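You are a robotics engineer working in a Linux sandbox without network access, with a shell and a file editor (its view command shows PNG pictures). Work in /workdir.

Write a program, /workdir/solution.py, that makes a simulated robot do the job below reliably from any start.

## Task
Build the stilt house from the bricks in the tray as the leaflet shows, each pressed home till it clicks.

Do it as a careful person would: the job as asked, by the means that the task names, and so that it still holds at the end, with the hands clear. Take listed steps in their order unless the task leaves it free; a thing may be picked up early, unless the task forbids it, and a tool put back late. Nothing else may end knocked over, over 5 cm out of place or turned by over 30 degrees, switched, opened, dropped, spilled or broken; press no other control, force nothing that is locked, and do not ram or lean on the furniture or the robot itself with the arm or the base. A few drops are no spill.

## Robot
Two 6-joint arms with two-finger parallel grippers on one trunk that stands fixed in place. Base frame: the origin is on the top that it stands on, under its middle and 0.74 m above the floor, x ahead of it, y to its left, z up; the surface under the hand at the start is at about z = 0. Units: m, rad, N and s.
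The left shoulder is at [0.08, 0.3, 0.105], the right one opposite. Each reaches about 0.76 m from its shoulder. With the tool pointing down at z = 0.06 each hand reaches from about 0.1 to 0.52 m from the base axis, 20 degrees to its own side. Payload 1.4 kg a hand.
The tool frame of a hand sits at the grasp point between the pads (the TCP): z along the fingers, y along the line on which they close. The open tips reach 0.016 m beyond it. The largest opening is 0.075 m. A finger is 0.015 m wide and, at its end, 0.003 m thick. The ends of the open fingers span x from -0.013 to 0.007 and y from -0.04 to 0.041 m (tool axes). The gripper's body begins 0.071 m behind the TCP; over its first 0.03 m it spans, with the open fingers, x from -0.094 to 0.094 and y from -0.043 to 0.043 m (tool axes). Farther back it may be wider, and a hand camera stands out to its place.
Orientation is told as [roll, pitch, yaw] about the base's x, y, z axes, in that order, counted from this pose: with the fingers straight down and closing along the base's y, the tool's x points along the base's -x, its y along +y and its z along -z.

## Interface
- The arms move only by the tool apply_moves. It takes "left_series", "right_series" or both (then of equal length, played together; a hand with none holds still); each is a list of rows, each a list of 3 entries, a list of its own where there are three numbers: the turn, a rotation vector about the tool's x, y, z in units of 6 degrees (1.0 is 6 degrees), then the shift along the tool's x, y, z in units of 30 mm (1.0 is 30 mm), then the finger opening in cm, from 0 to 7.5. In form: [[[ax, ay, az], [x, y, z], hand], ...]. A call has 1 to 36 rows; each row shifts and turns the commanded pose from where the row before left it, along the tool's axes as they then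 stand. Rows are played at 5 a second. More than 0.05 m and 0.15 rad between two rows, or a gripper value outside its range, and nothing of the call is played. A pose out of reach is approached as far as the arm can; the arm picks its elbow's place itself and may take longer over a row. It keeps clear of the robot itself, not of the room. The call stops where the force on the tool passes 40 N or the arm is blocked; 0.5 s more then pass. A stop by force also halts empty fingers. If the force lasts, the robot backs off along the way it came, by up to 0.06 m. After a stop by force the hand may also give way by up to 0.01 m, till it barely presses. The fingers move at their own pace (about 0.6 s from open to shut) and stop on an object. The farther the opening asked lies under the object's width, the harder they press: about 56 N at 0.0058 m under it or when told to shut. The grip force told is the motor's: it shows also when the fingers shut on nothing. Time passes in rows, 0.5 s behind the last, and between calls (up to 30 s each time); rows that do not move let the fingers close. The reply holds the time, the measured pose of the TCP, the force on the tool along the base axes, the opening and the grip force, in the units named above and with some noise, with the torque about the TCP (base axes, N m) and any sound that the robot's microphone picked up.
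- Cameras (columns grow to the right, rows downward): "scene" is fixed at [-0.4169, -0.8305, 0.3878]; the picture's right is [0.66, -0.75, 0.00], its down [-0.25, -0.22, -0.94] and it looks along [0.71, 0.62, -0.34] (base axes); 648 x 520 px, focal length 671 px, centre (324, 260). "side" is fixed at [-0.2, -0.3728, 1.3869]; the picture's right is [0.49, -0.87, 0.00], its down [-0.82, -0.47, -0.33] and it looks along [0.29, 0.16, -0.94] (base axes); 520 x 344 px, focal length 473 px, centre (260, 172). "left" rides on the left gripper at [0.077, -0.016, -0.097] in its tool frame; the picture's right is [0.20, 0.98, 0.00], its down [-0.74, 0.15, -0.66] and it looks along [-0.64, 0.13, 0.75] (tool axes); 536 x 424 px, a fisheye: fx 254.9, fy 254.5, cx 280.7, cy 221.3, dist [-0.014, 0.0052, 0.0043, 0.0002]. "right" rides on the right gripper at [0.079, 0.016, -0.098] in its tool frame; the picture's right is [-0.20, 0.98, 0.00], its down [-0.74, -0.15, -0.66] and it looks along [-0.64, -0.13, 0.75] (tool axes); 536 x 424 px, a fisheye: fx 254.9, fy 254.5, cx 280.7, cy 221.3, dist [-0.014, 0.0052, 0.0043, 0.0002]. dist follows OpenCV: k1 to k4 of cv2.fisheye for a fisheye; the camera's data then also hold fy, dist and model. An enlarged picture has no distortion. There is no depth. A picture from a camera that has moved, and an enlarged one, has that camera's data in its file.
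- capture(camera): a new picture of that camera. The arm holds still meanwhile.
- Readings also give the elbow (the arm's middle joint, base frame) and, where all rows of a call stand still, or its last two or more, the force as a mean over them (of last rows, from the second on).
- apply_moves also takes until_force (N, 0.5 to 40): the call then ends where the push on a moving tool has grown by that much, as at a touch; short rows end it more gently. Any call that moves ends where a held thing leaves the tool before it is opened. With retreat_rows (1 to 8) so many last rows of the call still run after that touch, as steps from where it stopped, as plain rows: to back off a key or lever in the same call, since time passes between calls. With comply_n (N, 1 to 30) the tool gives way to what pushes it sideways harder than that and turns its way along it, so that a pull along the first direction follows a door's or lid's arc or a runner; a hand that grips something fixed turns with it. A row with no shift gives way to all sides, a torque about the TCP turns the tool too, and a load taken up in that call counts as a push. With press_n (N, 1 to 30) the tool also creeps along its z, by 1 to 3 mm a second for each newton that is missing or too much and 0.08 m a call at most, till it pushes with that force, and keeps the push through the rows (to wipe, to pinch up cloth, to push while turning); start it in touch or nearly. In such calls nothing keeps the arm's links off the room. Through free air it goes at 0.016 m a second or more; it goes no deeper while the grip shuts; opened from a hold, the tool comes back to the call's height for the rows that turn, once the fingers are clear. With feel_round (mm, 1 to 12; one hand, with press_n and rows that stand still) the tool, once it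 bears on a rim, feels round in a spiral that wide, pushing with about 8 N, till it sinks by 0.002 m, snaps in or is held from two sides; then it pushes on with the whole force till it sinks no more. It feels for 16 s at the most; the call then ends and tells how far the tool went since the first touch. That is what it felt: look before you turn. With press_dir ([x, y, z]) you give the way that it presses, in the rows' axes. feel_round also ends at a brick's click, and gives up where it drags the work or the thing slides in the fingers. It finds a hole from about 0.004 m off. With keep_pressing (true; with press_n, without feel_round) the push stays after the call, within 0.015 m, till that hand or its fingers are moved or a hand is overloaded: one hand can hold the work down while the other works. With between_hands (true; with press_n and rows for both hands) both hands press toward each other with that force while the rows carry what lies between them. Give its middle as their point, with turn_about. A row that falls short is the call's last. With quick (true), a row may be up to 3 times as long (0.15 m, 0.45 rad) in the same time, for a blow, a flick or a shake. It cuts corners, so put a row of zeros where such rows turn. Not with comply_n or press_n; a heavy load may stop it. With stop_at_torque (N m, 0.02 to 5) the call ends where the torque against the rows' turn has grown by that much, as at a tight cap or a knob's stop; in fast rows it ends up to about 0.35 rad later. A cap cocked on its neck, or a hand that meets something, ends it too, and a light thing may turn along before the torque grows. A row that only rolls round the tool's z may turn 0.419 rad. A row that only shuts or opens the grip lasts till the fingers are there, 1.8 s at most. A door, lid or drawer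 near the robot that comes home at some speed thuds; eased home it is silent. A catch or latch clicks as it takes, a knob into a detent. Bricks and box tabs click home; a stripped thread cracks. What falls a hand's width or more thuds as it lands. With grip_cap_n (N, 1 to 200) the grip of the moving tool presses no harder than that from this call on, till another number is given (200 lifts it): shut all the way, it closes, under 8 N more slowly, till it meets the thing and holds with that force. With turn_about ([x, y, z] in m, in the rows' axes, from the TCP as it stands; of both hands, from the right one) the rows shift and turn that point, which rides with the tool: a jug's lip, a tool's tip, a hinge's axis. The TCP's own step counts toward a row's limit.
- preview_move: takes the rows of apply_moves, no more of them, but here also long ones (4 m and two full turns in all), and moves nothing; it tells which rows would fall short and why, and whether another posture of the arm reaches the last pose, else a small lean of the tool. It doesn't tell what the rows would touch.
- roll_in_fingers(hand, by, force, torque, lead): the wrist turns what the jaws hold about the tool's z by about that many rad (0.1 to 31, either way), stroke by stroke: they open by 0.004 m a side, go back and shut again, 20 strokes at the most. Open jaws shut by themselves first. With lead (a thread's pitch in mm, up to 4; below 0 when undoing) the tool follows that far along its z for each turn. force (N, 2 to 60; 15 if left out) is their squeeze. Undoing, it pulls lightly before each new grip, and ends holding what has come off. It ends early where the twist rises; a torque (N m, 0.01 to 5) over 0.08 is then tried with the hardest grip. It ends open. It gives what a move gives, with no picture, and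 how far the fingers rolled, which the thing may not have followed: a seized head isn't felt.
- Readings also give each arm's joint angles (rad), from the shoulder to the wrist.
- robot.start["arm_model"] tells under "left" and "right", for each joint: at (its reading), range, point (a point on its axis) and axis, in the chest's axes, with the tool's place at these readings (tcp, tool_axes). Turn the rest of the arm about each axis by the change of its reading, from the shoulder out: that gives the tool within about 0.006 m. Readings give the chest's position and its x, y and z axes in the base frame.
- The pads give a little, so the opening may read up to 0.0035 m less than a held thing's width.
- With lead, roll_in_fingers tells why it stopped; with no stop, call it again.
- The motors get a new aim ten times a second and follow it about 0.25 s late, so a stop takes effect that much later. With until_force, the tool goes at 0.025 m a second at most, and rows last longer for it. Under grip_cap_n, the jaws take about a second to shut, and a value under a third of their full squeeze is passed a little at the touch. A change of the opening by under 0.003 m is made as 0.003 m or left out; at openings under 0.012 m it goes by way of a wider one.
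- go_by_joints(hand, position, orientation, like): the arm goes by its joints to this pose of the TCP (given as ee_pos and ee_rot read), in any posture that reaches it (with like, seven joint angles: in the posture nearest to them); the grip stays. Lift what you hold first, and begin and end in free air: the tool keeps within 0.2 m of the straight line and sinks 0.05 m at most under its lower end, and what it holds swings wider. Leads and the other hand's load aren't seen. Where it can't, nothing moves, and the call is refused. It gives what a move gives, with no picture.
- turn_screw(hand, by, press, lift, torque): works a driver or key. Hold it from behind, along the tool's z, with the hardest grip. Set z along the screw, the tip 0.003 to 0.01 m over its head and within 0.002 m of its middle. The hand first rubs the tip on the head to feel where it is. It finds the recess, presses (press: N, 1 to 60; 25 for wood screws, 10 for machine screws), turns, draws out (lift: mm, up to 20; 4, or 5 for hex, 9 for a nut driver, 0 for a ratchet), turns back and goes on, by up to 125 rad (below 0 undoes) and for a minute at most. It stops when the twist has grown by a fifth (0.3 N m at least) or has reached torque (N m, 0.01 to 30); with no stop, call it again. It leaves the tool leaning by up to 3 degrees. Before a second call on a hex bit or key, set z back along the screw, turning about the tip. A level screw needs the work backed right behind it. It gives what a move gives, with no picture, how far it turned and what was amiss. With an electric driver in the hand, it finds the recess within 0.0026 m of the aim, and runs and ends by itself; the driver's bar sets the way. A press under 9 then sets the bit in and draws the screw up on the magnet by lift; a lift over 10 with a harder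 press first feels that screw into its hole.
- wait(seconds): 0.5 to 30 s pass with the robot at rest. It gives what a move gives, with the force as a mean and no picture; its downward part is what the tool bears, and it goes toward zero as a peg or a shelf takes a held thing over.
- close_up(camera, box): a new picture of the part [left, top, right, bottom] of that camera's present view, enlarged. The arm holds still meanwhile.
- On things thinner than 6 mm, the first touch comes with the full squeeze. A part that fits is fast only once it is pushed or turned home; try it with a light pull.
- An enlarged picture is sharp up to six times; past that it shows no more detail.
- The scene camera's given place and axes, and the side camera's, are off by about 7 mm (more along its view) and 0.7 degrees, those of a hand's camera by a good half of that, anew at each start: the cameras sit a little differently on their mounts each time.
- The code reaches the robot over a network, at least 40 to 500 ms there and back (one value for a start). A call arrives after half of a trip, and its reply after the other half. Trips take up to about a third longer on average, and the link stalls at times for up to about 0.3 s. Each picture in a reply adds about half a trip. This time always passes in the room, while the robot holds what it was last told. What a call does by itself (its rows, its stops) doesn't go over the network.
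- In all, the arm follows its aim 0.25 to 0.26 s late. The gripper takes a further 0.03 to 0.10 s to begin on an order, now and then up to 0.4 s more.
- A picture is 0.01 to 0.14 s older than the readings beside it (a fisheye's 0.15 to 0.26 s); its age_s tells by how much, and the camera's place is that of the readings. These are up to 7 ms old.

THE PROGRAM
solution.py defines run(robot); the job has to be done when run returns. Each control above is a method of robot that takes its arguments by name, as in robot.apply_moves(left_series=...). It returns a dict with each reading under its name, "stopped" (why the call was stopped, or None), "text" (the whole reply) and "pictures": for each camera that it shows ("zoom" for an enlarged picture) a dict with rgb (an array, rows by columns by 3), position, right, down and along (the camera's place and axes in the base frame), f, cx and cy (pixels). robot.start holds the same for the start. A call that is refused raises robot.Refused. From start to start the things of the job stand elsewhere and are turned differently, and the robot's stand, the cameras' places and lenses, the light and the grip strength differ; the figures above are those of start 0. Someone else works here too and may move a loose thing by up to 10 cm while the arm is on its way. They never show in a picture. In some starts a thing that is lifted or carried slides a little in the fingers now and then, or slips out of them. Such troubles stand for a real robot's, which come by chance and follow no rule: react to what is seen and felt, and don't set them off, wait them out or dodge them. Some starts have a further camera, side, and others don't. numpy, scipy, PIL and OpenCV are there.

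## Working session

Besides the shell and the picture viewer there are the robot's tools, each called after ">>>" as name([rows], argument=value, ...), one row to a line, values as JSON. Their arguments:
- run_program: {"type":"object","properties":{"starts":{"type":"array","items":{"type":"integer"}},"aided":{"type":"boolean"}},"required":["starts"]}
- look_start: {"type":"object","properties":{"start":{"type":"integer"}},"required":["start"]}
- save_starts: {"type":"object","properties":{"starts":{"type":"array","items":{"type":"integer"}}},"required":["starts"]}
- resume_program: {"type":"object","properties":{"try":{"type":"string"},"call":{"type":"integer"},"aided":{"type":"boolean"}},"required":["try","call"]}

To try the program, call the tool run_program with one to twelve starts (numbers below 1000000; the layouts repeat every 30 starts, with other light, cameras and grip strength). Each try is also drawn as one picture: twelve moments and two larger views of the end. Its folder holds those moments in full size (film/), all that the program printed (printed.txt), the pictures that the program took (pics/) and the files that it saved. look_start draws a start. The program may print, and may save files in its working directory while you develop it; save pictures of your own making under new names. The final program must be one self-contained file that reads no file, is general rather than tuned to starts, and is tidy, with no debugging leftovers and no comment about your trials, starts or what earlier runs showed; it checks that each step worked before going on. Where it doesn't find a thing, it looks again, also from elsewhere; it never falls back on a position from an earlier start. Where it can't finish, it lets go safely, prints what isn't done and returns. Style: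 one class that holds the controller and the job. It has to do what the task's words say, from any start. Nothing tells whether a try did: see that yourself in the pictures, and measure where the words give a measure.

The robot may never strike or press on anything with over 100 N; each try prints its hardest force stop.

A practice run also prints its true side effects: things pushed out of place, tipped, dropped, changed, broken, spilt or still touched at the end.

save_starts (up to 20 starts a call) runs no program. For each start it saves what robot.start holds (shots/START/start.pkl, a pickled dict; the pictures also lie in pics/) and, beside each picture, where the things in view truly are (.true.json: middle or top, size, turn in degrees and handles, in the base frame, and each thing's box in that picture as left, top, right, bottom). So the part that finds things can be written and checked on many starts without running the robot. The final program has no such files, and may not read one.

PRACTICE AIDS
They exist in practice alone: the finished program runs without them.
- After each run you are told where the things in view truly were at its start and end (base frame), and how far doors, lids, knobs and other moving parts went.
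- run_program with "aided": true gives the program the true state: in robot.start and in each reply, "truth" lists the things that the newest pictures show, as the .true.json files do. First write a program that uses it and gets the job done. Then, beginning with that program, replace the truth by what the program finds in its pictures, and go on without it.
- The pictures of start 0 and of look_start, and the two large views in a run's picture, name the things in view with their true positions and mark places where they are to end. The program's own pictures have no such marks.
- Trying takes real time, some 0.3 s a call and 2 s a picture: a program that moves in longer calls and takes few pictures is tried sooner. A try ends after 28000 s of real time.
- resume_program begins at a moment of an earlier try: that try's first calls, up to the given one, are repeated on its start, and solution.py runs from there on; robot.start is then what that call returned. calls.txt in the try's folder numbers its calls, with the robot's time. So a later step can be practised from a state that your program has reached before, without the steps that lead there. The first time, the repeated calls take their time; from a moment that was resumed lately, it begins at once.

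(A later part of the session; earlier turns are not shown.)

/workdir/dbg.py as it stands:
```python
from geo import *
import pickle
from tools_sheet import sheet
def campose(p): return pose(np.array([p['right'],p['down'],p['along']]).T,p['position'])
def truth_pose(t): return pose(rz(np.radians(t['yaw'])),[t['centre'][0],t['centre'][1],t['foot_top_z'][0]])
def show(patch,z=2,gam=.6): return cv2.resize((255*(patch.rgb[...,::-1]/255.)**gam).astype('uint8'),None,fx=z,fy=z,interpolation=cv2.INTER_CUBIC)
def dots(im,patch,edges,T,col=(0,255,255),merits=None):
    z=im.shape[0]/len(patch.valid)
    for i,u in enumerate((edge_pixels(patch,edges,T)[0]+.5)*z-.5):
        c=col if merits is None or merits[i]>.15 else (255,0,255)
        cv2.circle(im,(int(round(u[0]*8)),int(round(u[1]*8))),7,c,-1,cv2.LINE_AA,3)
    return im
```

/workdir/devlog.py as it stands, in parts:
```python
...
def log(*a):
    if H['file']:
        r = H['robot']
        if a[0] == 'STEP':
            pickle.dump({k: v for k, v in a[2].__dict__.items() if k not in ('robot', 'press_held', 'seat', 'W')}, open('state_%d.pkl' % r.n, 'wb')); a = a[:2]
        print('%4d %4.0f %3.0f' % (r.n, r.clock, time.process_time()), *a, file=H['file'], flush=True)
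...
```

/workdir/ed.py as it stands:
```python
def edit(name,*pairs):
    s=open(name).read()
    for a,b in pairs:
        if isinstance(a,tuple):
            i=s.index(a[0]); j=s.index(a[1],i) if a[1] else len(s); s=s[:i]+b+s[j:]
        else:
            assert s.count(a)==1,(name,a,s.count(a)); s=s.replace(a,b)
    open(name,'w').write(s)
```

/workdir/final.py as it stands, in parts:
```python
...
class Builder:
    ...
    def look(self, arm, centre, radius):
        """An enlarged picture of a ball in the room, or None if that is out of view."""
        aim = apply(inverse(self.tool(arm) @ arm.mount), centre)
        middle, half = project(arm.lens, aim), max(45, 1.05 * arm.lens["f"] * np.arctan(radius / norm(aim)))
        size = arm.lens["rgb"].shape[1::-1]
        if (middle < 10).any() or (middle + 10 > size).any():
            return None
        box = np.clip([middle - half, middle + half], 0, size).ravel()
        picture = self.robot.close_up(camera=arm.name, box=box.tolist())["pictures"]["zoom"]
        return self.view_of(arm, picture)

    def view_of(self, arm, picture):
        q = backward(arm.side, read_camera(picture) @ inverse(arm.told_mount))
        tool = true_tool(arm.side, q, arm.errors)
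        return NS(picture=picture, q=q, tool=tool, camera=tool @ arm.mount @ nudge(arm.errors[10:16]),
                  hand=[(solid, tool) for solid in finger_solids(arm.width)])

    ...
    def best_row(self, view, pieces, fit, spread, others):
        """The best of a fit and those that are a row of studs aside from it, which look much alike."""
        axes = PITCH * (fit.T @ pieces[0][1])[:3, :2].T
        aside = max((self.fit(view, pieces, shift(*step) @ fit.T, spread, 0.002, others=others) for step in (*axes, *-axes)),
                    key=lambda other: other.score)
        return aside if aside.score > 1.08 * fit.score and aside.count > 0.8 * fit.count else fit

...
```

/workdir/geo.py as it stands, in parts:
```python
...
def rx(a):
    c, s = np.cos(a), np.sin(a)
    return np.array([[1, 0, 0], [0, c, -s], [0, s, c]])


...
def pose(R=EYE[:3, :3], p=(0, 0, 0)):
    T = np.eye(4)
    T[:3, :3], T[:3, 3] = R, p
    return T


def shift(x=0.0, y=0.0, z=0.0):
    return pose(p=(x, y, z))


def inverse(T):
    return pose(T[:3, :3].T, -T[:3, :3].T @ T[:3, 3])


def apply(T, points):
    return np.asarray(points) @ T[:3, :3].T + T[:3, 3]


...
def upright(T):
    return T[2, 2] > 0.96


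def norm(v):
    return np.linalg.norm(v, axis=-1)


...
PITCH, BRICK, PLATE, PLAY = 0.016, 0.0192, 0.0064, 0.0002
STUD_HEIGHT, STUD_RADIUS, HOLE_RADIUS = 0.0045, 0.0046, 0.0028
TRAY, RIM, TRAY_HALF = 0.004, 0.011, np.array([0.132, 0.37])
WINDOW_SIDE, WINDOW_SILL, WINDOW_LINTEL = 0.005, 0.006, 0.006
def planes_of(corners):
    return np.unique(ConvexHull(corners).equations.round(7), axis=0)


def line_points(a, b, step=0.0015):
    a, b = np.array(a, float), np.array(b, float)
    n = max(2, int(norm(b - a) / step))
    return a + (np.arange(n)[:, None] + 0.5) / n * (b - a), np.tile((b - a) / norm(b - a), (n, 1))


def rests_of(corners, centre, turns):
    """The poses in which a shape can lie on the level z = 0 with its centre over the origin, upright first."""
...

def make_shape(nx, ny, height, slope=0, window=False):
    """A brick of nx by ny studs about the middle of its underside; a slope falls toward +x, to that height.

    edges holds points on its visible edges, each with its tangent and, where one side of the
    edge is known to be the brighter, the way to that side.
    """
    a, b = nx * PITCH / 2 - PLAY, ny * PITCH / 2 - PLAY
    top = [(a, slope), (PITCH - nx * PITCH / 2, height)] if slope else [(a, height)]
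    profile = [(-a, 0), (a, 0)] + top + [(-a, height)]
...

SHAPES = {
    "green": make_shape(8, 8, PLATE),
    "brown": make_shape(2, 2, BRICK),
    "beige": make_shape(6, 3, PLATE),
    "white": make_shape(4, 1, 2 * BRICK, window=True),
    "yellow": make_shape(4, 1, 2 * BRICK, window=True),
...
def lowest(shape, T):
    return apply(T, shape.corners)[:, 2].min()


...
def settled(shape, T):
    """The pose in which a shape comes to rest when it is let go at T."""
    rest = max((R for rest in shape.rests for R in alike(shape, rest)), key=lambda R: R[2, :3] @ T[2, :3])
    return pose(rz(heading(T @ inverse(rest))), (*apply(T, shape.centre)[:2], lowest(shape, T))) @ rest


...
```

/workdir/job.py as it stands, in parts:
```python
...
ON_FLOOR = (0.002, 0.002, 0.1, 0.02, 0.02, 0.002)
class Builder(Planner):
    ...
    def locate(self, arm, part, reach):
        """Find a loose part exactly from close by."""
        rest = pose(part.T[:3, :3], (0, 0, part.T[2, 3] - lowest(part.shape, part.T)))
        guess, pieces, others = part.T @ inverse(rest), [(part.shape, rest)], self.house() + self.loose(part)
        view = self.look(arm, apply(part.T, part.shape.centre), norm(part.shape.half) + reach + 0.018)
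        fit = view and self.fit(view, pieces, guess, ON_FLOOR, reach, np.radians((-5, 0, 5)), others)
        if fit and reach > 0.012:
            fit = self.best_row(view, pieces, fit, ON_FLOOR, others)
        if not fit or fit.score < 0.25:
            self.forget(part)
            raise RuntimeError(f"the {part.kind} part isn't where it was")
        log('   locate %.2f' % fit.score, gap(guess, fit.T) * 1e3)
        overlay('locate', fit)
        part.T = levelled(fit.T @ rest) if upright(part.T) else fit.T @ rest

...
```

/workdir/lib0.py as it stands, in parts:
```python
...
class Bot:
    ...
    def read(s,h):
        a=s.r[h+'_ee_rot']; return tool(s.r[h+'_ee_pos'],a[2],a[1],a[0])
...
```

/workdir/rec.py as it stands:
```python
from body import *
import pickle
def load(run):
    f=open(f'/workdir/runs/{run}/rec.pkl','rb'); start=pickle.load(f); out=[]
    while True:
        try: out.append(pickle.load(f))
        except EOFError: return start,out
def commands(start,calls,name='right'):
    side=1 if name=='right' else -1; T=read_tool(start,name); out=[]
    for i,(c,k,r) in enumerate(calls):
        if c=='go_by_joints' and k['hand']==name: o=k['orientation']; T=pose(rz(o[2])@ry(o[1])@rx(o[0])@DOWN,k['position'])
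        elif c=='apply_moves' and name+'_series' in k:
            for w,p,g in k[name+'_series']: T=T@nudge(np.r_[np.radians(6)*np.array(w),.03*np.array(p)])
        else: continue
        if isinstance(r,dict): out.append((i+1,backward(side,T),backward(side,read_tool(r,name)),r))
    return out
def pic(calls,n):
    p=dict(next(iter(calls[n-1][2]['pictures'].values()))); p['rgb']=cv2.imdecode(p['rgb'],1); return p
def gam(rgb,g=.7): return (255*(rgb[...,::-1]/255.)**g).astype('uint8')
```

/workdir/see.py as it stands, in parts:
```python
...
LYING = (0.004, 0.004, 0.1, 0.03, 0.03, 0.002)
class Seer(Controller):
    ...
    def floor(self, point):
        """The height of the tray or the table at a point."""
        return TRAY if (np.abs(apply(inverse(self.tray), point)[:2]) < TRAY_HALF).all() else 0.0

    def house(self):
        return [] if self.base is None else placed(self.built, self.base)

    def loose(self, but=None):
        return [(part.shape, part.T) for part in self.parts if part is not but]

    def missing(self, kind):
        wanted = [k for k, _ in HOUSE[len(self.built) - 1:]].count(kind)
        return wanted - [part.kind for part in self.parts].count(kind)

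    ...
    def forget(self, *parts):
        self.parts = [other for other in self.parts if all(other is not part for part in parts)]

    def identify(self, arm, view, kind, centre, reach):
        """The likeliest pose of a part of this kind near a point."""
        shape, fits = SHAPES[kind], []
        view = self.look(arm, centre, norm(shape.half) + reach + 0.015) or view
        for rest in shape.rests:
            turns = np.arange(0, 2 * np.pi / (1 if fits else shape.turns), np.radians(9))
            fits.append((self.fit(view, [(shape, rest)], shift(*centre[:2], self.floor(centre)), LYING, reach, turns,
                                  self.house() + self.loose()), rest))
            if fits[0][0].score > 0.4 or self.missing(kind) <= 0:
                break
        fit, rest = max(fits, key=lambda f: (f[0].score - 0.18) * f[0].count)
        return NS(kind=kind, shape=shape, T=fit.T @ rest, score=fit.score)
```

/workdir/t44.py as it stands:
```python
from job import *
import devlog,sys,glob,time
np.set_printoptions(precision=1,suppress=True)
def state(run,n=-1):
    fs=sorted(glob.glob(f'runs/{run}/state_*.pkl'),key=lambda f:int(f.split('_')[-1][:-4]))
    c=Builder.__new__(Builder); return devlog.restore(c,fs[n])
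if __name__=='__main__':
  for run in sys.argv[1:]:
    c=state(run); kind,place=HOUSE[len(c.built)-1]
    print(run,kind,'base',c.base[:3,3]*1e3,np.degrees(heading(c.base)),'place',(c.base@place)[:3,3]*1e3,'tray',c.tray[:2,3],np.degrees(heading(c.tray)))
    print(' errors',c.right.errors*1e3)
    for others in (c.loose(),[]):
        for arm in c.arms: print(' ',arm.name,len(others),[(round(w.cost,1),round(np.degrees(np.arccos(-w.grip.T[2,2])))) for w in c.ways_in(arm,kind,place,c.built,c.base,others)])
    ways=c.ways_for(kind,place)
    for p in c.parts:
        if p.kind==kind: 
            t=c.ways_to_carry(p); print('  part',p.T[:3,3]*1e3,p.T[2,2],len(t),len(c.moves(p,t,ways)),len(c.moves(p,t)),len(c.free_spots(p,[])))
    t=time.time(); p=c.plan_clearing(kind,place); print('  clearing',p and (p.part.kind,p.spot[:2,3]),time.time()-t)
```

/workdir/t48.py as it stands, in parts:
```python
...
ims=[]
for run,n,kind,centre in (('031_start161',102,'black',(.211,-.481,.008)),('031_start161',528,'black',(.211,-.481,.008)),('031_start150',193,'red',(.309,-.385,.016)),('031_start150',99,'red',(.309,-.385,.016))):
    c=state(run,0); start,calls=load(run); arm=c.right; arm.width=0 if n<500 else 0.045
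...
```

View /workdir/v/a.jpg

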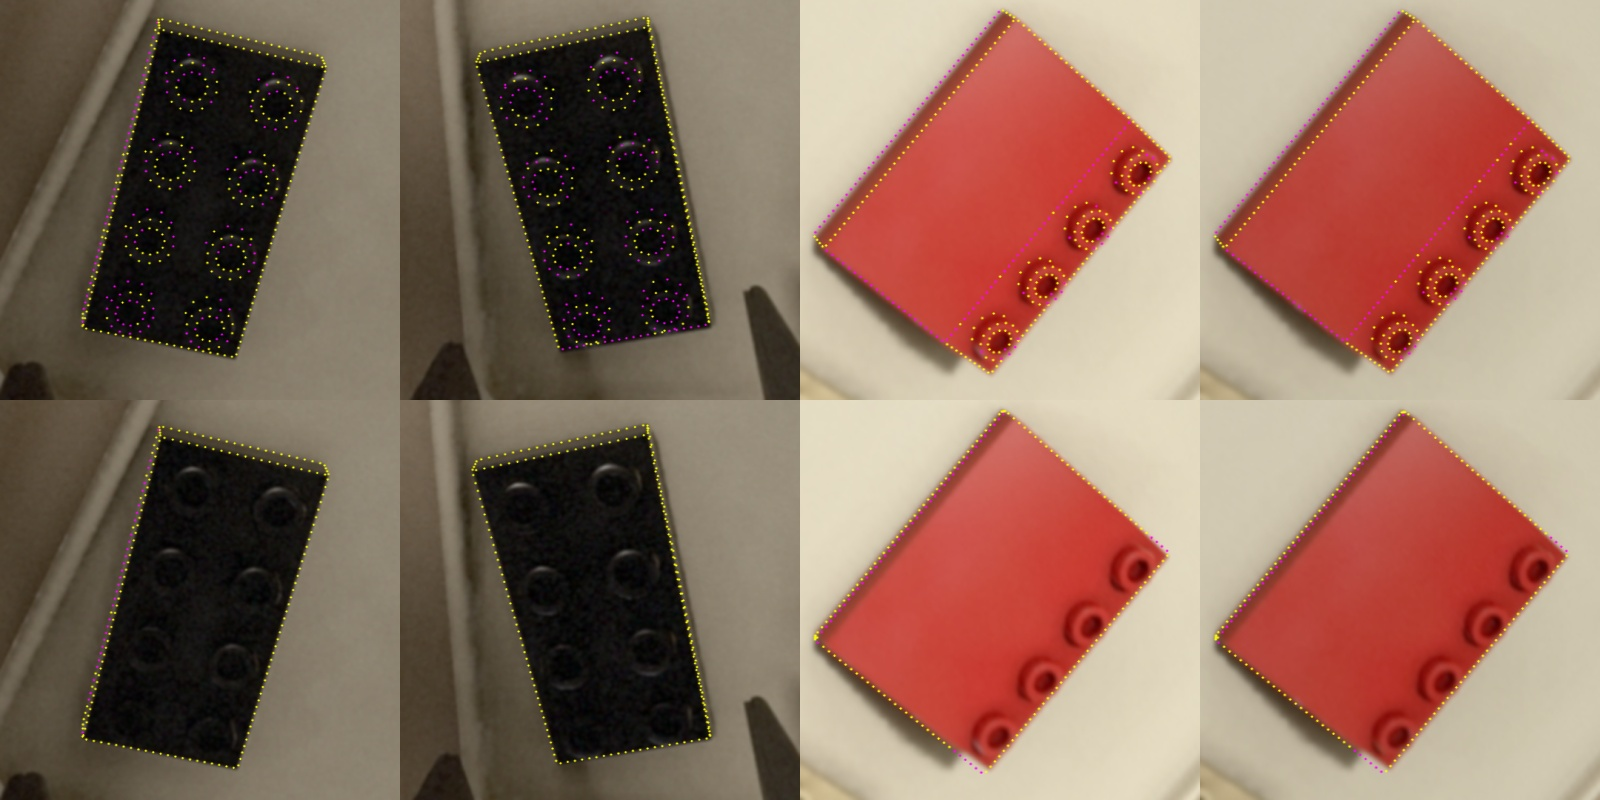

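```bash
cd /workdir && python3 - <<'EOF'
from ed import edit
edit('see.py',("(f[0].score - 0.18) * f[0].count)","(f[0].score - 0.1) * f[0].count * (1.1 if upright(f[1]) else 1))"))
EOF
awk '$1>=535 && $1<=600' runs/031_start152/log.txt | cut -c1-5,15-170
```

```text
 535 PLAN yellow ('yellow', 'right', 'direct', array([283.87,   5.75]), np.float64(3.2), 'lean 14')
 539    rows 0.45 0.38 454 455
 539    locate 0.45 [ 0.13 -0.5   0.11 -5.66  2.86  1.84]
 541    locate 0.45 [-0.03 -0.36 -3.15  0.77 -1.21  0.73]
 542    rehearse [ 6.57  0.25 -2.62 -0.06  0.04 -1.44]
 543    at grip [ 1.74  0.26  0.83  0.59  0.28 -0.15]
 544    width 14.9 of 15.6 52.1
 547    held 0.42 [-8.14 -5.18  2.33  0.22 -0.89 -1.79]
 547    measure 0.49 off [13.35 -1.57 -1.54 -2.7  -8.68 41.4 ] level 36.9 F1 house [ 3.2   0.84 -0.    0.42]
 548    rehearse [-5.49  2.73  1.29  0.36 -1.53  0.62]
 549    measure 0.48 off [ 5.37  2.84 -4.29 -1.08 -0.68  8.52] level 4.0 F0 house [ 3.99  0.05  0.73 -0.04]
 551    measure 0.47 off [-3.41  3.87 -4.18  0.61 -2.13  6.98] level 2.4 F12 house [ 0.53 -0.09 -0.22 -0.22]
 553    measure 0.47 off [-3.68 -0.41 -1.34  1.04 -1.14  4.65] level 0.1 F12 house [-0.17 -0.   -0.17 -0.18]
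 555    measure 0.47 off [-5.43  1.1  -3.26 -0.73 -1.04  4.49] level -0.0 F12 house [ 0.93 -0.3   0.38 -0.04]
 557    measure 0.47 off [-10.5    0.22  -6.39  -0.24  -0.85   4.51] level 0.0 F10 house [ 2.68 -0.29 -0.04 -0.  ]
 559    measure 0.46 off [-5.26 -1.69  1.86  0.47 -0.61  4.48] level -0.1 F11 house [ 1.21 -0.04 -0.26  0.05]
 561    measure 0.45 off [-9.96 -2.67 -1.72 -0.44 -0.55  4.49] level -0.1 F11 house [1.43 0.   0.03 0.08]
 563    measure 0.45 off [-8.74 -1.67 -1.96 -1.85 -0.41  4.55] level 0.0 F11 house [ 2.66 -0.26  0.36  0.19]
 565    measure 0.45 off [-4.95 -0.3  -2.94 -0.48 -0.38  4.5 ] level -0.0 F11 house [ 1.64 -0.38  0.15 -0.06]
 567    measure 0.46 off [-17.77   0.41  -5.8   -0.61  -0.6    4.54] level 0.0 F11 house [ 1.5  -0.28 -0.03  0.14]
 569    measure 0.47 off [-9.29 -1.44 -1.28 -0.42 -0.49  4.45] level -0.1 F9 house [ 1.47 -0.04  0.1  -0.11]
 571    measure 0.46 off [-14.13  -2.01  -1.39   0.7   -0.61   4.5 ] level -0.0 F11 house [ 2.04 -0.19  0.03 -0.08]
 573    measure 0.47 off [-15.51  -3.08  -1.1    0.34  -0.66   4.51] level -0.1 F11 house [ 1.48 -0.1   0.08  0.01]
 575    measure 0.46 off [-13.87  -0.71   0.76   0.83  -0.4   16.48] level 12.0 F-3 house [-0.96  0.14  0.02  0.53]
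 577    held 0.42 [-7.86  7.44  2.94 -0.08 -0.99 -1.74]
 577    measure 0.48 off [-0.92  1.66  7.29  1.63 -6.07 43.2 ] level 38.7 F-1 house [-6.24  0.54 -1.23 -0.09]
 578    rehearse [ 5.52  0.56  0.56 -0.39 -0.19  0.92]
 579    measure 0.46 off [-7.09  2.93 -9.61 -1.02 -0.7   8.53] level 4.0 F1 house [ 7.67 -0.77  1.05 -0.21]
 581    measure 0.48 off [11.92  1.93 -6.08 -1.41 -1.38  4.67] level 0.1 F10 house [-0.65  0.37  0.39 -0.16]
 583    measure 0.46 off [ 3.66  2.77 -1.61  1.12 -0.45  4.54] level -0.0 F9 house [ 1.   -0.39 -0.03 -0.13]
 585    measure 0.47 off [ 0.41 -2.27 -0.77 -0.03 -0.49  4.42] level -0.1 F10 house [ 0.59  0.13 -0.08  0.17]
 586    push 6 None [0.7, -0.3, 14.0] [0.27, -0.08, -0.02] tilt [-1.91 -2.28  0.72 -0.27 -1.17 -2.98]
 587    push 12 None [0.2, 1.0, 19.0] [0.12, -0.11, 0.04] tilt [ 0.52 -2.27  2.7   0.1  -1.06 -2.79]
 588    measure 0.46 off [-2.87 -2.36 -1.88 -0.03 -0.42  4.34] level -0.2 F19 house [-1.22 -0.23 -0.47 -0.22]
 589    push 0 None [-0.2, -1.2, 2.9] [0.02, -0.04, 0.02] tilt [ 3.53 -5.11  2.58 -0.43 -1.22 -3.33]
 591    measure 0.47 off [ 2.04 -1.59 -2.63  0.39 -0.4   4.36] level -0.2 F10 house [ 0.02 -0.06  0.09  0.13]
 593    measure 0.48 off [-3.58 -0.07  6.49  0.51 -0.81  4.46] level -0.0 F10 house [-0.87  0.12  0.08  0.06]
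 595    measure 0.47 off [-4.36 -1.38 -1.53 -0.26 -0.36  4.48] level -0.1 F10 house [ 1.49 -0.26 -0.11 -0.48]
 596    push 6 None [0.6, -0.7, 13.3] [0.25, -0.03, 0.01] tilt [ 1.58 -3.29  0.22 -0.6  -0.68 -3.5 ]
 597    push 12 None [1.6, 0.7, 19.6] [-0.04, 0.05, -0.05] tilt [ 5.45 -2.14  0.36 -0.15 -0.56 -3.37]
 598    measure 0.46 off [-7.33 -2.08 -1.34 -0.25 -0.42  4.46] level -0.1 F20 house [-0.59 -0.35 -0.3  -0.23]
 599    push 0 None [-0.5, -0.9, 3.7] [-0.01, 0.0, 0.02] tilt [ 7.48 -5.03  0.22 -0.78 -0.72 -3.86]
```

```bash
cd /workdir && python3 - <<'EOF'
import cv2,numpy as np
from rec import *
r='/workdir/runs/031_start152/'
start,calls=load('031_start152')
P=lambda n: cv2.resize(gam(pic(calls,n)['rgb'],.7),(500,500))
import glob; print([f[-16:] for f in sorted(glob.glob(r+'07[12]*held*'))])
cv2.imwrite('/workdir/v/a.jpg',np.vstack([np.hstack([cv2.imread(r+n+'.jpg') for n in ('0541_locate','0547_held','0565_measure')]),np.hstack([P(509),P(510),P(565)])]))
EOF
grep "held" runs/031_start152/log.txt | cut -c1-5,15-170 | tail -22;  awk '$1>=480 && $1<=535' runs/031_start152/log.txt | cut -c1-5,15-170
```

```text
['52/0718_held.jpg']
 619    held 0.41 [-1.87  4.9   0.26 -0.02 -0.95 -1.97]
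 653    held 0.42 [ 1.44  6.36 -0.15 -0.08 -0.97 -2.  ]
 699    held 0.39 [ 9.31 10.71 -0.78  0.14 -0.95 -2.53]
 718    held 0.28 [-16.49  -0.41   7.04   0.7   -0.11  -2.72]
 768    held 0.46 [-26.1   -2.53   0.77   0.1   -0.87  -2.1 ]
 810    held 0.40 [-11.29  18.52   4.26  -0.02  -0.77  -2.49]
 852    held 0.40 [-1.01 15.91  3.48 -0.12 -0.79 -2.28]
 899    held 0.40 [13.12 13.11  0.64 -0.61 -0.72 -1.94]
 917    held 0.44 [-12.75  -0.42  -0.13   0.41  -0.72  -3.49]
 963    held 0.42 [ 2.85 -5.49  1.31 -0.09 -0.81 -2.76]
 997    held 0.44 [-5.41 -3.06 -5.46  0.1  -0.82 -3.23]
1031    held 0.44 [-6.18  2.76 -5.36  0.37 -0.76 -3.61]
1086    held 0.42 [12.18 -8.55 -0.93 -0.71 -1.02 -1.73]
1140    held 0.44 [-50.38   5.35   7.57   0.4   -0.96  -2.95]
1170    held 0.40 [-31.39   4.81   8.49   0.64  -0.74  -3.55]
1202    held 0.41 [-26.71   4.     7.34   0.39  -0.85  -3.11]
1245    held 0.41 [-18.17   0.93   5.24   0.3   -0.89  -3.05]
1294    held 0.40 [-2.99  8.8   3.39  0.18 -0.73 -3.18]
1314    held 0.40 [-15.65   6.25   4.61  -0.36  -0.9   -2.43]
    h = self.press_held(arm, place, level)
  Filir/job.py", line 406, in press_held
    s(arm, base @ place @ shift(z=0.001) @ inverse(held.T), apply(base @ place, studs.mean(0)), len(studs), sunk)
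 480    inspect 0.43 0.51 [-3.84  1.3   1.19 -0.06 -0.12  0.12] house [-0.97 -0.96  0.03  0.87]
 480 SET white 1 0.1
 480 STEP 9
 480 PLAN yellow ('yellow', 'right', 'direct', array([252.15,  66.52]), np.float64(2.4), 'lean 14')
 483       blob yellow [293. -32.  27.] size 0.55 spread 0.012 ('0.34', np.float64(1.0), array([0.89, 0.34]))
 484    rows 0.52 0.32 454 454
 484    locate 0.52 [ 0.34  0.12 -1.17  1.91  3.85  2.62]
 486    locate 0.53 [ 0.41 -0.18 -6.39  2.21 -0.98  0.55]
 487    rehearse [ 0.1  -4.33  2.02 -0.2   0.53 -2.99]
 488    rehearse [ 2.38 -2.15 -0.83 -0.36 -0.25 -1.72]
 489    at grip [-2.4   0.37 -0.24  0.48 -1.05  0.34]
 490    width 14.6 of 15.6 52.3
 493    held 0.48 [-4.87 -8.41  2.62 -0.39 -0.76 -0.41]
 493    measure 0.48 off [11.05  1.31  6.53  1.83 10.41 40.11] level 35.6 F2 house [-5.42  0.74 -0.7  -0.2 ]
 494    rehearse [-10.18   7.51   4.7    0.61  -0.1    1.62]
 495    measure 0.45 off [ 9.3   7.81 -0.91 -0.66  1.12  7.03] level 2.3 F1 house [-0.68  0.08 -0.01  0.31]
 497    measure 0.49 off [ 6.25  6.76 -3.06 -2.13  6.98  3.93] level -0.7 F10 house [ 0.53  0.16  0.05 -0.12]
 499    measure 0.48 off [ 5.93  3.55 -1.74  0.75  1.64  4.43] level -0.2 F8 house [ 0.39 -0.06  0.02 -0.02]
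 501    measure 0.45 off [ 5.8   8.59  3.02 -0.34 -0.17  3.33] level -1.4 F9 house [-1.3  -0.2   0.11 -0.08]
 502    push 6 None [1.1, 0.8, 13.2] [0.01, 0.01, 0.04] tilt [-2.16  6.91 -3.15 -0.47 -0.85 -1.85]
 503    push 12 click [-0.4, 0.8, 15.5] [0.05, -0.08, 0.07] tilt [-4.08  6.84 -3.19  0.35 -0.49  0.96]
 504    push 0 None [0.4, 0.4, -0.7] [-0.1, 0.01, -0.03] tilt [-2.08  4.95 -3.27  0.06 -0.46  0.59]
 507    inspect 0.50 0.42 [ 2.86  0.81 -0.68 -0.13 -0.09 -0.03] house [ 2.07 -0.28  0.63 -0.01]
 507 SET yellow 1 -0.0
 507 STEP 10
 507 PLAN yellow ('yellow', 'right', 'direct', array([315.51,  -1.98]), np.float64(2.9), 'lean 14')
 510    rows 0.11 0.18 400 378
 510 TROUBLE the yellow part isn't where it was None None
 514    rows 0.49 0.35 3376 3350
 514    house 0.49 [ 3.61 -0.64 -1.35 -0.41 -0.54 -0.22]
 517       blob yellow [307. -24.  27.] size 1.52 spread 0.005 ('0.54', np.float64(0.0), array([1.  , 0.49]))
 519 PLAN yellow ('yellow', 'left', array([280.57,   3.85]), array([311.48, -38.81]), np.float64(0.8), 'lean 46')
 523    rows 0.40 0.25 417 422
 523    locate 0.40 [ 0.16 -0.54 -2.45 -1.3  -2.44 -0.02]
 525    locate 0.47 [ 0.02 -0.76 -0.84 -0.4  -0.38  0.11]
 526    rehearse [ 3.78  2.23 -5.84  2.32 -0.72  0.97]
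 527    rehearse [ 2.24  0.33 -4.41  1.27  0.43 -1.07]
 528    at grip [ 0.74 -2.24 -4.71  1.37  0.88 -0.63]
 529    width 62.6 of 63.6 52.4
 532    held 0.40 [-0.19 12.41 -3.04 -0.93  0.17  0.35]
 535 PLAN yellow ('yellow', 'right', 'direct', array([283.87,   5.75]), np.float64(3.2), 'lean 14')
```

View /workdir/v/a.jpg

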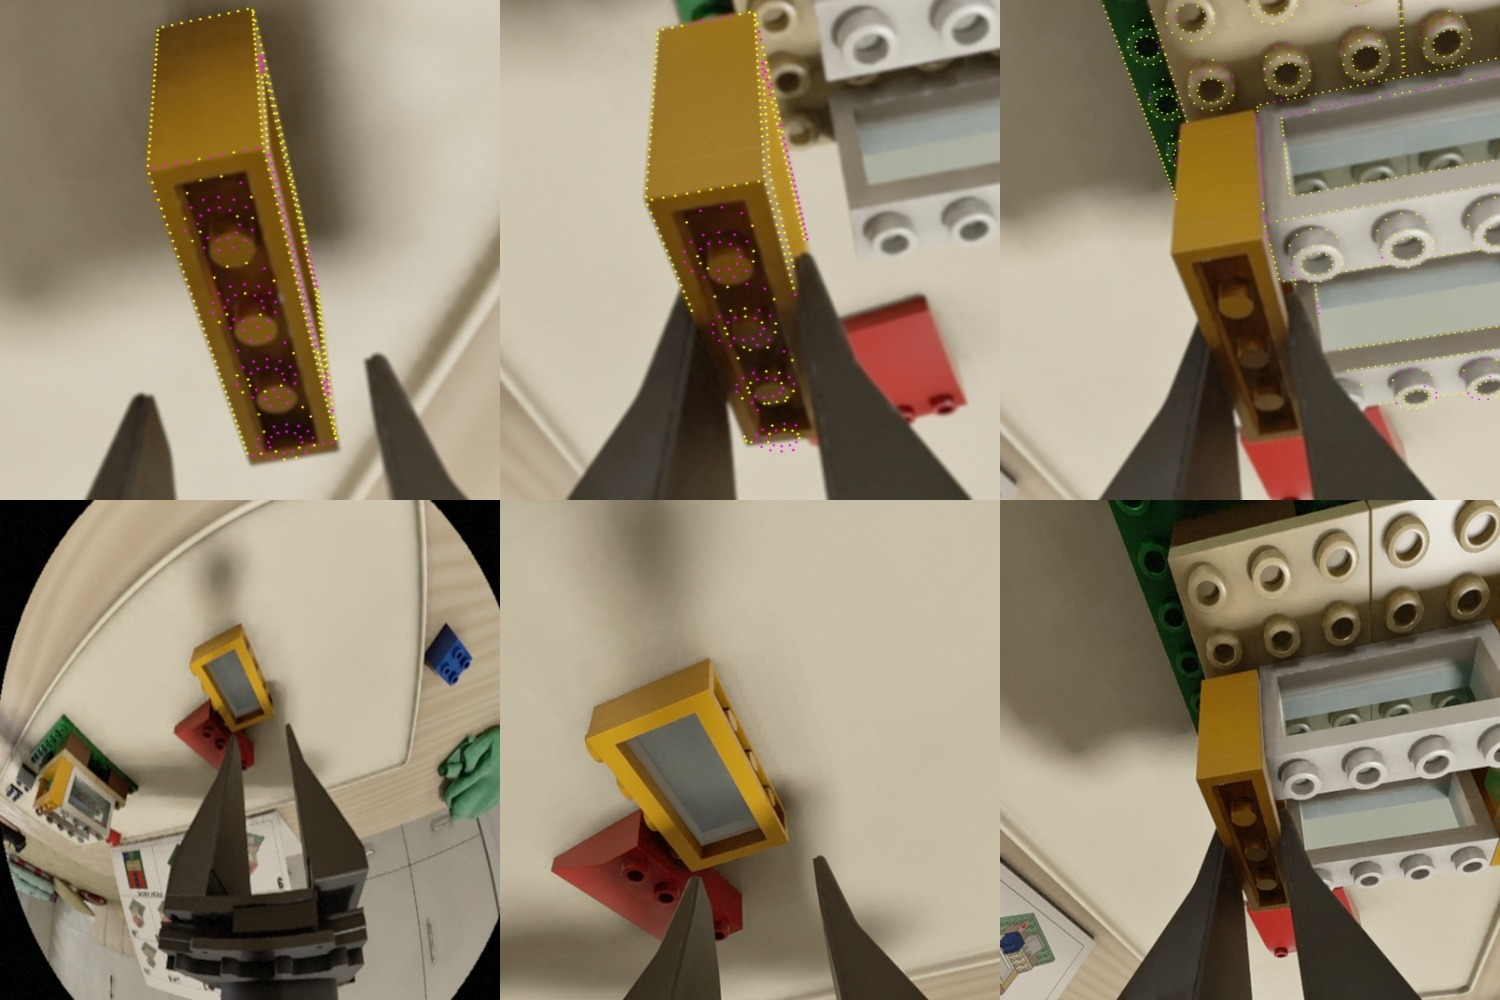

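```bash
cd /workdir; python3 - <<'EOF'
import cv2,numpy as np
from rec import *
def P(calls,n,g=.7):
    im=cv2.resize(gam(pic(calls,n)['rgb'],g),(400,400)); cv2.putText(im,str(n),(4,20),0,.7,(0,255,255),2); return im
start,calls=load('031_start152')
a=[P(calls,n) for n in (482,517,523,525)]
start,calls=load('031_start161')
ns=[i+1 for i,c in enumerate(calls) if c[0]=='close_up' and 560<i<760]
print(ns)
b=[P(calls,n,.45) for n in (577,622,652,666)  if calls[n-1][0]=='close_up']
b+=[P(calls,n,.45) for n in ns[-4:]]
cv2.imwrite('/workdir/v/a.jpg',np.vstack([np.hstack(a),np.hstack(b[:4])]))
EOF
```

```text
[563, 571, 577, 581, 588, 590, 598, 605, 608, 615, 618, 622, 623, 624, 635, 638, 640, 646, 653, 654, 658, 661, 666, 668, 674, 680, 681, 683, 692, 700, 707, 712, 713, 717, 720, 725, 728, 729, 734, 736, 742, 748, 749, 753, 756]
```

View /workdir/v/a.jpg

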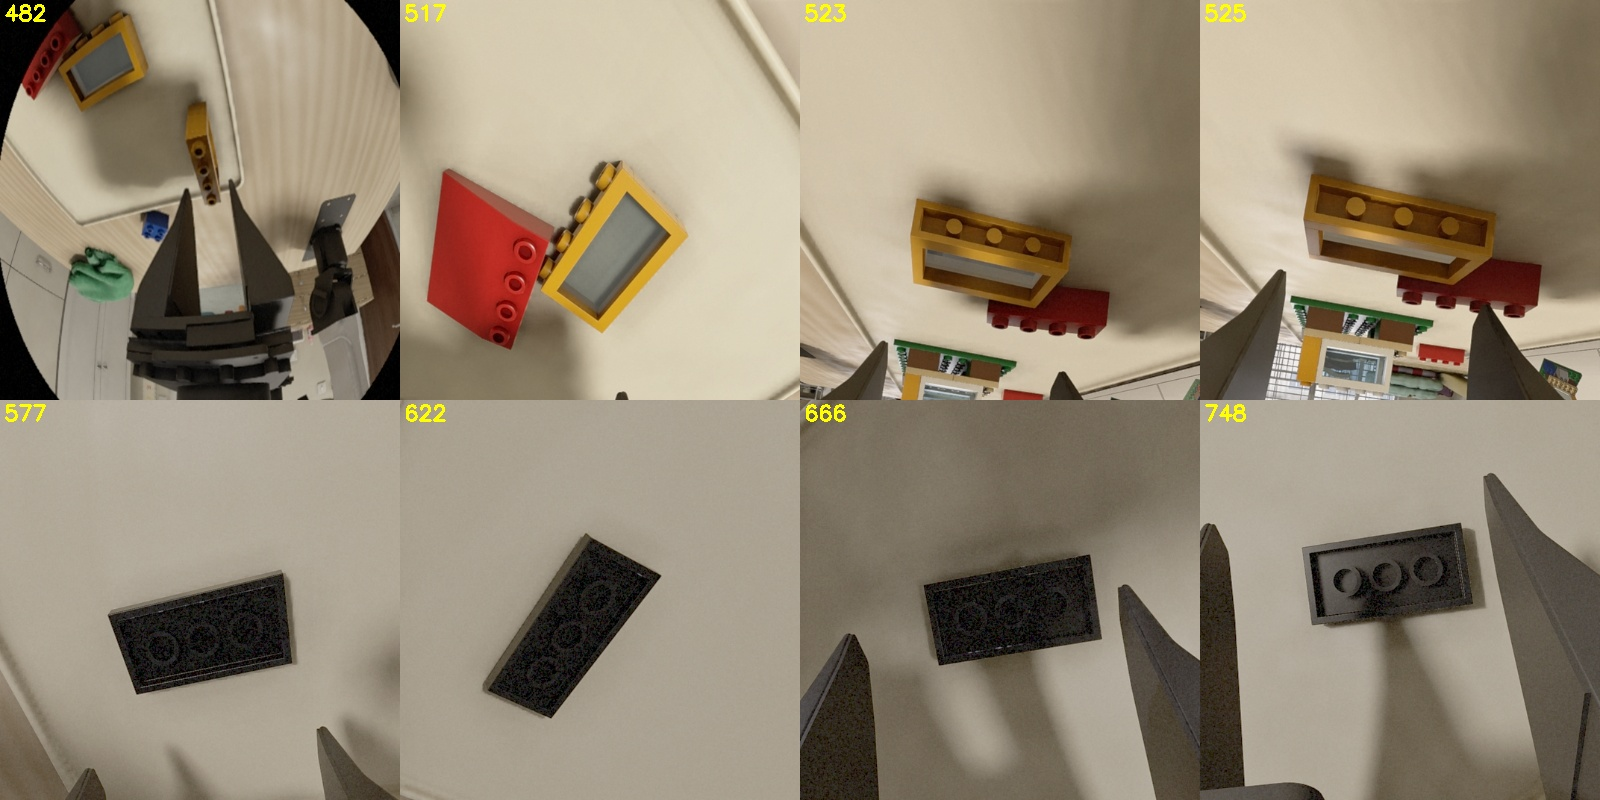

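```bash
cd /workdir && python3 - <<'EOF'
from ed import edit
s=open('geo.py').read()
a=s.index('def make_shape'); b=s.index('SHAPES = {')
s=s[:a]+'''def straight_edges(lines):
    return [np.c_[points, along, 0 * points] for points, along in (line_points(*line) for line in lines)]


def round_edges(centres, z, radius, count, bright=0):
    t = (np.arange(count) + 0.5) * 2 * np.pi / count
    out, along = np.c_[np.cos(t), np.sin(t), 0 * t], np.c_[-np.sin(t), np.cos(t), 0 * t]
    return [np.c_[out * radius + (x, y, z), along, bright * out] for x, y in centres]


def grid_points(nx, ny):
    return PITCH * np.array([(i - (nx - 1) / 2, j - (ny - 1) / 2) for i in range(nx) for j in range(ny)])


def ring(points):
    return list(zip(points, points[1:] + points[:1]))


def make_shape(nx, ny, height, slope=0, window=False):
    """A brick of nx by ny studs about the middle of its underside; a slope falls toward +x, to that height.

    edges holds points on the edges that show from above, each with its tangent and, where one side of the edge is
    known to be the brighter, the way to that side. fallen is the same shape with those that show when it isn't upright.
    """
    a, b, rim = nx * PITCH / 2 - PLAY, ny * PITCH / 2 - PLAY, height + STUD_HEIGHT
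    top = [(a, slope), (PITCH - nx * PITCH / 2, height)] if slope else [(a, height)]
    profile = [(-a, 0), (a, 0)] + top + [(-a, height)]
    w, lo, hi = a - WINDOW_SIDE, WINDOW_SILL, height - WINDOW_LINTEL
    outlines = [profile] + [[(-w, lo), (w, lo), (w, hi), (-w, hi)]] * window
    body = straight_edges([((x, -b, z), (x, b, z)) for x, z in profile]
                          + [line for outline in outlines for y in (-b, b) for line in ring([(x, y, z) for x, z in outline])])
    studs = grid_points(nx, ny)[:ny if slope else None]
    tops = [(x + i * STUD_RADIUS, y + j * STUD_RADIUS, rim) for x, y in studs for i, j in ((1, 0), (-1, 0), (0, 1), (0, -1))]
    above = (round_edges(studs, rim, STUD_RADIUS, 14, -1) + round_edges(studs, rim, HOLE_RADIUS, 12, 1)
             + round_edges(studs, height, STUD_RADIUS, 10, 1))
    beside = round_edges(studs, rim, STUD_RADIUS, 14) + straight_edges([((x, y, height), (x, y, z)) for x, y, z in tops])
    below = straight_edges(ring([(i * (a - WALL), j * (b - WALL), 0) for i, j in ((1, 1), (1, -1), (-1, -1), (-1, 1))]))
    below += round_edges(grid_points(nx - 1, max(1, ny - 1)), 0, PITCH / np.sqrt(4 if ny == 1 else 2) - STUD_RADIUS, 20)
    corners = np.array([(x, y, z) for x, z in profile for y in (-b, b)])
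    hull, centre, turns = np.vstack([corners, tops]), np.array([0, 0, height / 2]), 1 if slope else 4 if nx == ny else 2
    hull = hull[ConvexHull(hull).vertices]
    facts = dict(corners=hull, planes=planes_of(corners), studs=studs, half=np.array([a, b]), height=height, centre=centre,
                 rests=rests_of(hull, centre, turns), turns=turns, slope=slope > 0, window=window)
    return NS(edges=np.vstack(body + above), fallen=NS(edges=np.vstack(body + beside + below), **facts), **facts)


'''+s[b:]
s=s.replace("STUD_HEIGHT, STUD_RADIUS, HOLE_RADIUS = 0.0045, 0.0046, 0.0028","STUD_HEIGHT, STUD_RADIUS, HOLE_RADIUS, WALL = 0.0045, 0.0046, 0.0028, 0.0032")
open('geo.py','w').write(s)
edit('see.py',
(("    def identify(self","        return NS(kind=kind, shape=shape, T=fit.T @ rest, score=fit.score)"),None)) if 0 else None
s=open('see.py').read()
a=s.index('    def identify(self')
s=s[:a]+'''    def fit_rest(self, view, shape, rest, guess, spread, reach, turns, others):
        """Find a part that rests in this way; the evidence for it counts how much of its edges is there."""
        fit = self.fit(view, [(shape if upright(rest) else shape.fallen, rest)], guess, spread, reach, turns, others)
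        fit.rest, fit.evidence = rest, (fit.score - 0.1) * fit.count * (1.1 if upright(rest) else 1)
        return fit

    def identify(self, arm, view, kind, centre, reach):
        """The likeliest pose of a part of this kind near a point."""
        shape, guess, others, fits = SHAPES[kind], shift(*centre[:2], self.floor(centre)), self.house() + self.loose(), []
        view = self.look(arm, centre, norm(shape.half) + reach + 0.015) or view
        for rest in shape.rests:
            turns = np.arange(0, 2 * np.pi / (1 if fits else shape.turns), np.radians(9))
            fits.append(self.fit_rest(view, shape, rest, guess, LYING, reach, turns, others))
            if fits[0].score > 0.5 or self.missing(kind) <= 0:
                break
        fit = self.best_side(view, shape, max(fits, key=lambda fit: fit.evidence), others)
        return NS(kind=kind, shape=shape, T=fit.T @ fit.rest, score=fit.score)

    def best_side(self, view, shape, fit, others):
        """The better of a part's fit and that with its studs and its underside changed round."""
        if shape.slope or not fit.count:
            return fit
        flipped = settled(shape, fit.rest @ pose(rx(np.pi), 2 * shape.centre))
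        other = self.fit_rest(view, shape, shift(z=-lowest(shape, flipped)) @ flipped, fit.T, LYING, 0.005, (0,), others)
        log('   sides %.2f %.2f  %.0f %.0f' % (fit.score, other.score, fit.evidence, other.evidence), fit.rest[2, 2].round(1))
        return other if other.evidence > 1.03 * fit.evidence else fit
'''
open('see.py','w').write(s)
EOF
cat > t49.py <<'EOF'
from t44 import *
from rec import load,pic
from dbg import *
import see,re
see.log=print
def width(calls,n,name):
    for c in calls[n-1::-1]:
        if isinstance(c[2],dict) and name+'_width' in c[2]: return c[2][name+'_width']
ims=[];cache={}
for run,n,kind,centre in (('031_start152',517,'yellow',(.307,-.024)),('031_start152',523,'yellow',(.307,-.024)),('031_start152',525,'yellow',(.307,-.024)),('031_start152',539,'yellow',(.281,.003)),('031_start152',541,'yellow',(.281,.003)),
      ('031_start161',102,'black',(.211,-.481)),('031_start161',528,'black',(.208,-.483)),('031_start161',577,'black',(.261,-.44)),('031_start161',622,'black',(.28,-.443)),('031_start161',748,'black',(.316,-.421)),('031_start150',193,'red',(.309,-.385))):
    c=state(run,0); 
    if run not in cache: cache[run]=load(run)
    start,calls=cache[run]; name=calls[n-1][1]['camera']; arm=getattr(c,name); arm.width=width(calls,n,name)
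    view=c.view_of(arm,pic(calls,n)); c.look=lambda *a:None; c.parts=[]
    rec=[]; fr=c.fit_rest
    def frr(*a): f=fr(*a); rec.append(f); return f
    c.fit_rest=frr
    p=c.identify(arm,view,kind,np.array([*centre,0.01]),0.02)
    print(run,n,kind,'->',p.T[2,:3].round(1),p.T[:3,2].round(1),'%.2f'%p.score,[(round(f.rest[2,2]),round(float(f.score),2),round(f.evidence)) for f in rec])
    f=[f for f in rec if f.score==p.score][0]
    ims.append(cv2.resize(dots(show(f.patch,2),f.patch,f.edges,f.T,merits=f.merits),(300,300),interpolation=cv2.INTER_AREA))
ims+=[0*ims[0]]*(-len(ims)%6)
cv2.imwrite('v/a.jpg',np.vstack([np.hstack(ims[i:i+6]) for i in range(0,len(ims),6)]))
EOF
python3 t49.py
```

```text
   sides 0.54 0.47  181 195 0.0
031_start152 517 yellow -> [-0. -1. -0.] [ 0.  1. -0.] 0.47 [(1, 0.22, 59), (0, 0.43, 169), (0, 0.54, 181), (-1, 0.2, 51), (0, 0.47, 195)]
   sides 0.58 0.49  213 142 0.0
031_start152 523 yellow -> [ 0.  1. -0.] [-0. -1. -0.] 0.58 [(1, 0.15, 21), (0, 0.19, 32), (0, 0.58, 213), (-1, 0.24, 65), (0, 0.49, 142)]
   sides 0.60 0.54  225 163 0.0
031_start152 525 yellow -> [ 0.  1. -0.] [-0. -1. -0.] 0.60 [(1, 0.34, 128), (0, 0.3, 75), (0, 0.6, 225), (-1, 0.24, 70), (0, 0.54, 163)]
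   sides 0.48 0.46  184 179 -1.0
031_start152 539 yellow -> [-0. -0. -1.] [ 0.  0. -1.] 0.48 [(1, 0.45, 175), (0, 0.35, 99), (0, 0.24, 71), (-1, 0.48, 184), (1, 0.46, 179)]
   sides 0.52 0.44  202 170 -1.0
031_start152 541 yellow -> [ 0.  0. -1.] [ 0.  0. -1.] 0.52 [(1, 0.44, 169), (0, 0.32, 87), (0, 0.19, 48), (-1, 0.52, 202), (1, 0.44, 170)]
   sides 0.38 0.43  140 120 1.0
031_start161 102 black -> [-0. -0.  1.] [-0.  0.  1.] 0.38 [(1, 0.38, 140), (0, 0.19, 41), (-1, 0.42, 119), (-1, 0.43, 120)]
   sides 0.38 0.40  139 112 1.0
031_start161 528 black -> [-0.  0.  1.] [0. 0. 1.] 0.38 [(1, 0.38, 139), (0, 0.25, 78), (-1, 0.39, 109), (-1, 0.4, 112)]
   sides 0.56 0.37  159 128 -1.0
031_start161 577 black -> [ 0. -0. -1.] [ 0.  0. -1.] 0.56 [(1, 0.37, 127), (0, 0.22, 47), (-1, 0.56, 159), (1, 0.37, 128)]
   sides 0.41 0.29  114 97 -1.0
031_start161 622 black -> [ 0. -0. -1.] [ 0. -0. -1.] 0.41 [(1, 0.28, 90), (0, 0.17, 29), (-1, 0.41, 114), (1, 0.29, 97)]
   sides 0.22 0.42  49 95 1.0
031_start161 748 black -> [-0.  0. -1.] [ 0.  0. -1.] 0.42 [(1, 0.22, 49), (0, 0.27, 46), (-1, 0.24, 40), (-1, 0.42, 95)]
031_start150 193 red -> [0. 0. 1.] [0. 0. 1.] 0.40 [(1, 0.4, 116), (0, 0.24, 41), (0, 0.14, 16), (0, 0.07, -7), (-1, 0.29, 86)]
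```

View /workdir/v/a.jpg

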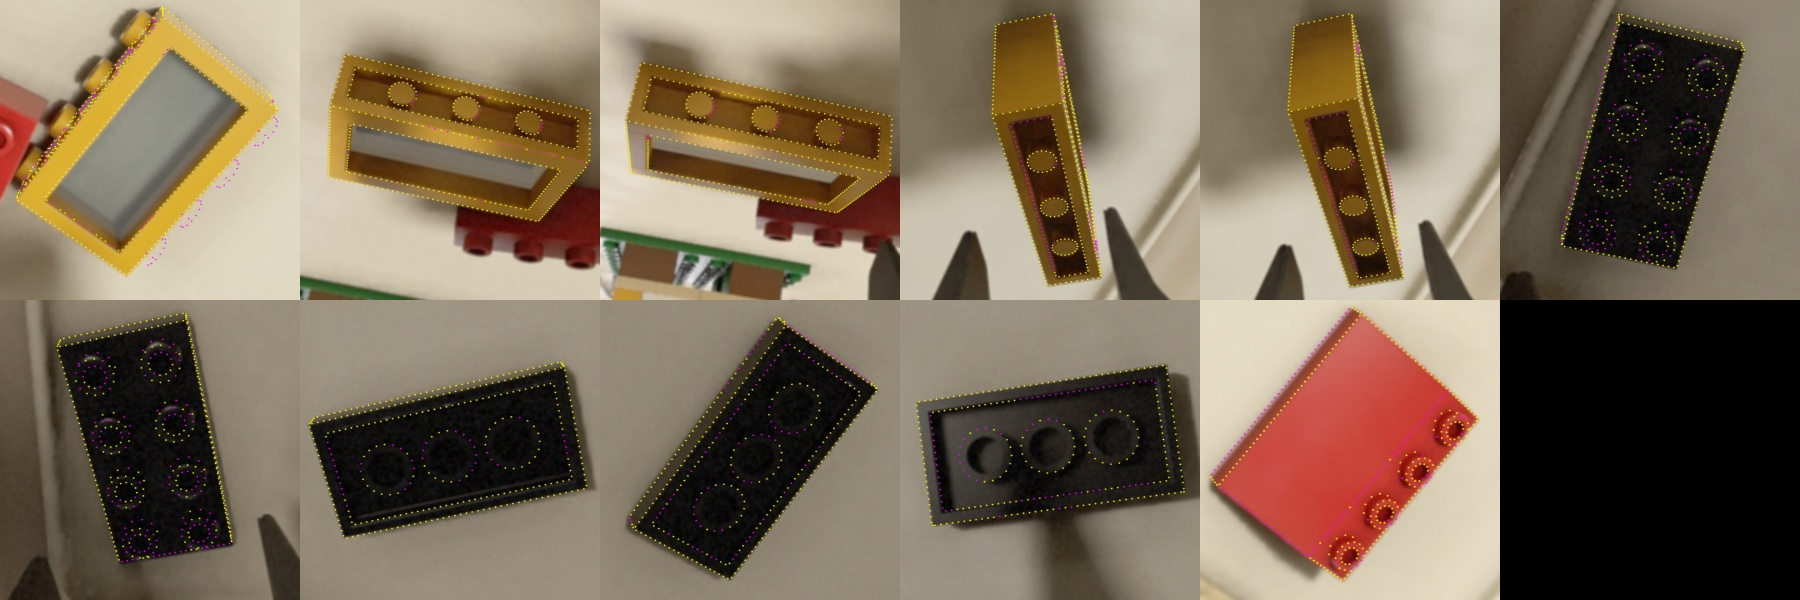

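```bash
cd /workdir && python3 - <<'EOF'
from ed import edit
edit('see.py',("if fits[0].score > 0.5 or","if fits[0].score > 0.4 or"),
("        return other if other.evidence > 1.03 * fit.evidence else fit\n",
"""        better = other.score > 1.03 * fit.score if abs(fit.rest[2, 2]) < 0.5 else other.evidence > fit.evidence
        return other if better else fit
"""))
edit('job.py',
(('''        guess, pieces, others = part.T @ inverse(rest)''','''        log('   locate '''),
'''        guess, others = part.T @ inverse(rest), self.house() + self.loose(part)
        view = self.look(arm, apply(part.T, part.shape.centre), norm(part.shape.half) + reach + 0.018)
        fit = view and self.fit_rest(view, part.shape, rest, guess, ON_FLOOR, reach, np.radians((-5, 0, 5)), others)
        if fit and reach > 0.012 and upright(rest):
            fit = self.best_row(view, [(part.shape, rest)], fit, ON_FLOOR, others)
        if not fit or fit.score < 0.25:
            self.forget(part)
            raise RuntimeError(f"the {part.kind} part isn't where it was")
'''))
EOF
cat ed.py; grep -n "def locate" -A18 job.py
```

```text
def edit(name,*pairs):
    s=open(name).read()
    for a,b in pairs:
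        if isinstance(a,tuple):
            i=s.index(a[0]); j=s.index(a[1],i) if a[1] else len(s); s=s[:i]+b+s[j:]
        else:
            assert s.count(a)==1,(name,a,s.count(a)); s=s.replace(a,b)
    open(name,'w').write(s)
226:    def locate(self, arm, part, reach):
227-        """Find a loose part exactly from close by."""
228-        rest = pose(part.T[:3, :3], (0, 0, part.T[2, 3] - lowest(part.shape, part.T)))
229-        guess, others = part.T @ inverse(rest), self.house() + self.loose(part)
230-        view = self.look(arm, apply(part.T, part.shape.centre), norm(part.shape.half) + reach + 0.018)
231-        fit = view and self.fit_rest(view, part.shape, rest, guess, ON_FLOOR, reach, np.radians((-5, 0, 5)), others)
232-        if fit and reach > 0.012 and upright(rest):
233-            fit = self.best_row(view, [(part.shape, rest)], fit, ON_FLOOR, others)
234-        if not fit or fit.score < 0.25:
235-            self.forget(part)
236-            raise RuntimeError(f"the {part.kind} part isn't where it was")
237-        log('   locate %.2f' % fit.score, gap(guess, fit.T) * 1e3)
238-        overlay('locate', fit)
239-        part.T = levelled(fit.T @ rest) if upright(part.T) else fit.T @ rest
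240-
241-    def take(self, plan):
242-        arm, part, grip = plan.arm, plan.part, plan.grip
243-        self.use(arm)
244-        arm.opening = plan.opening
```

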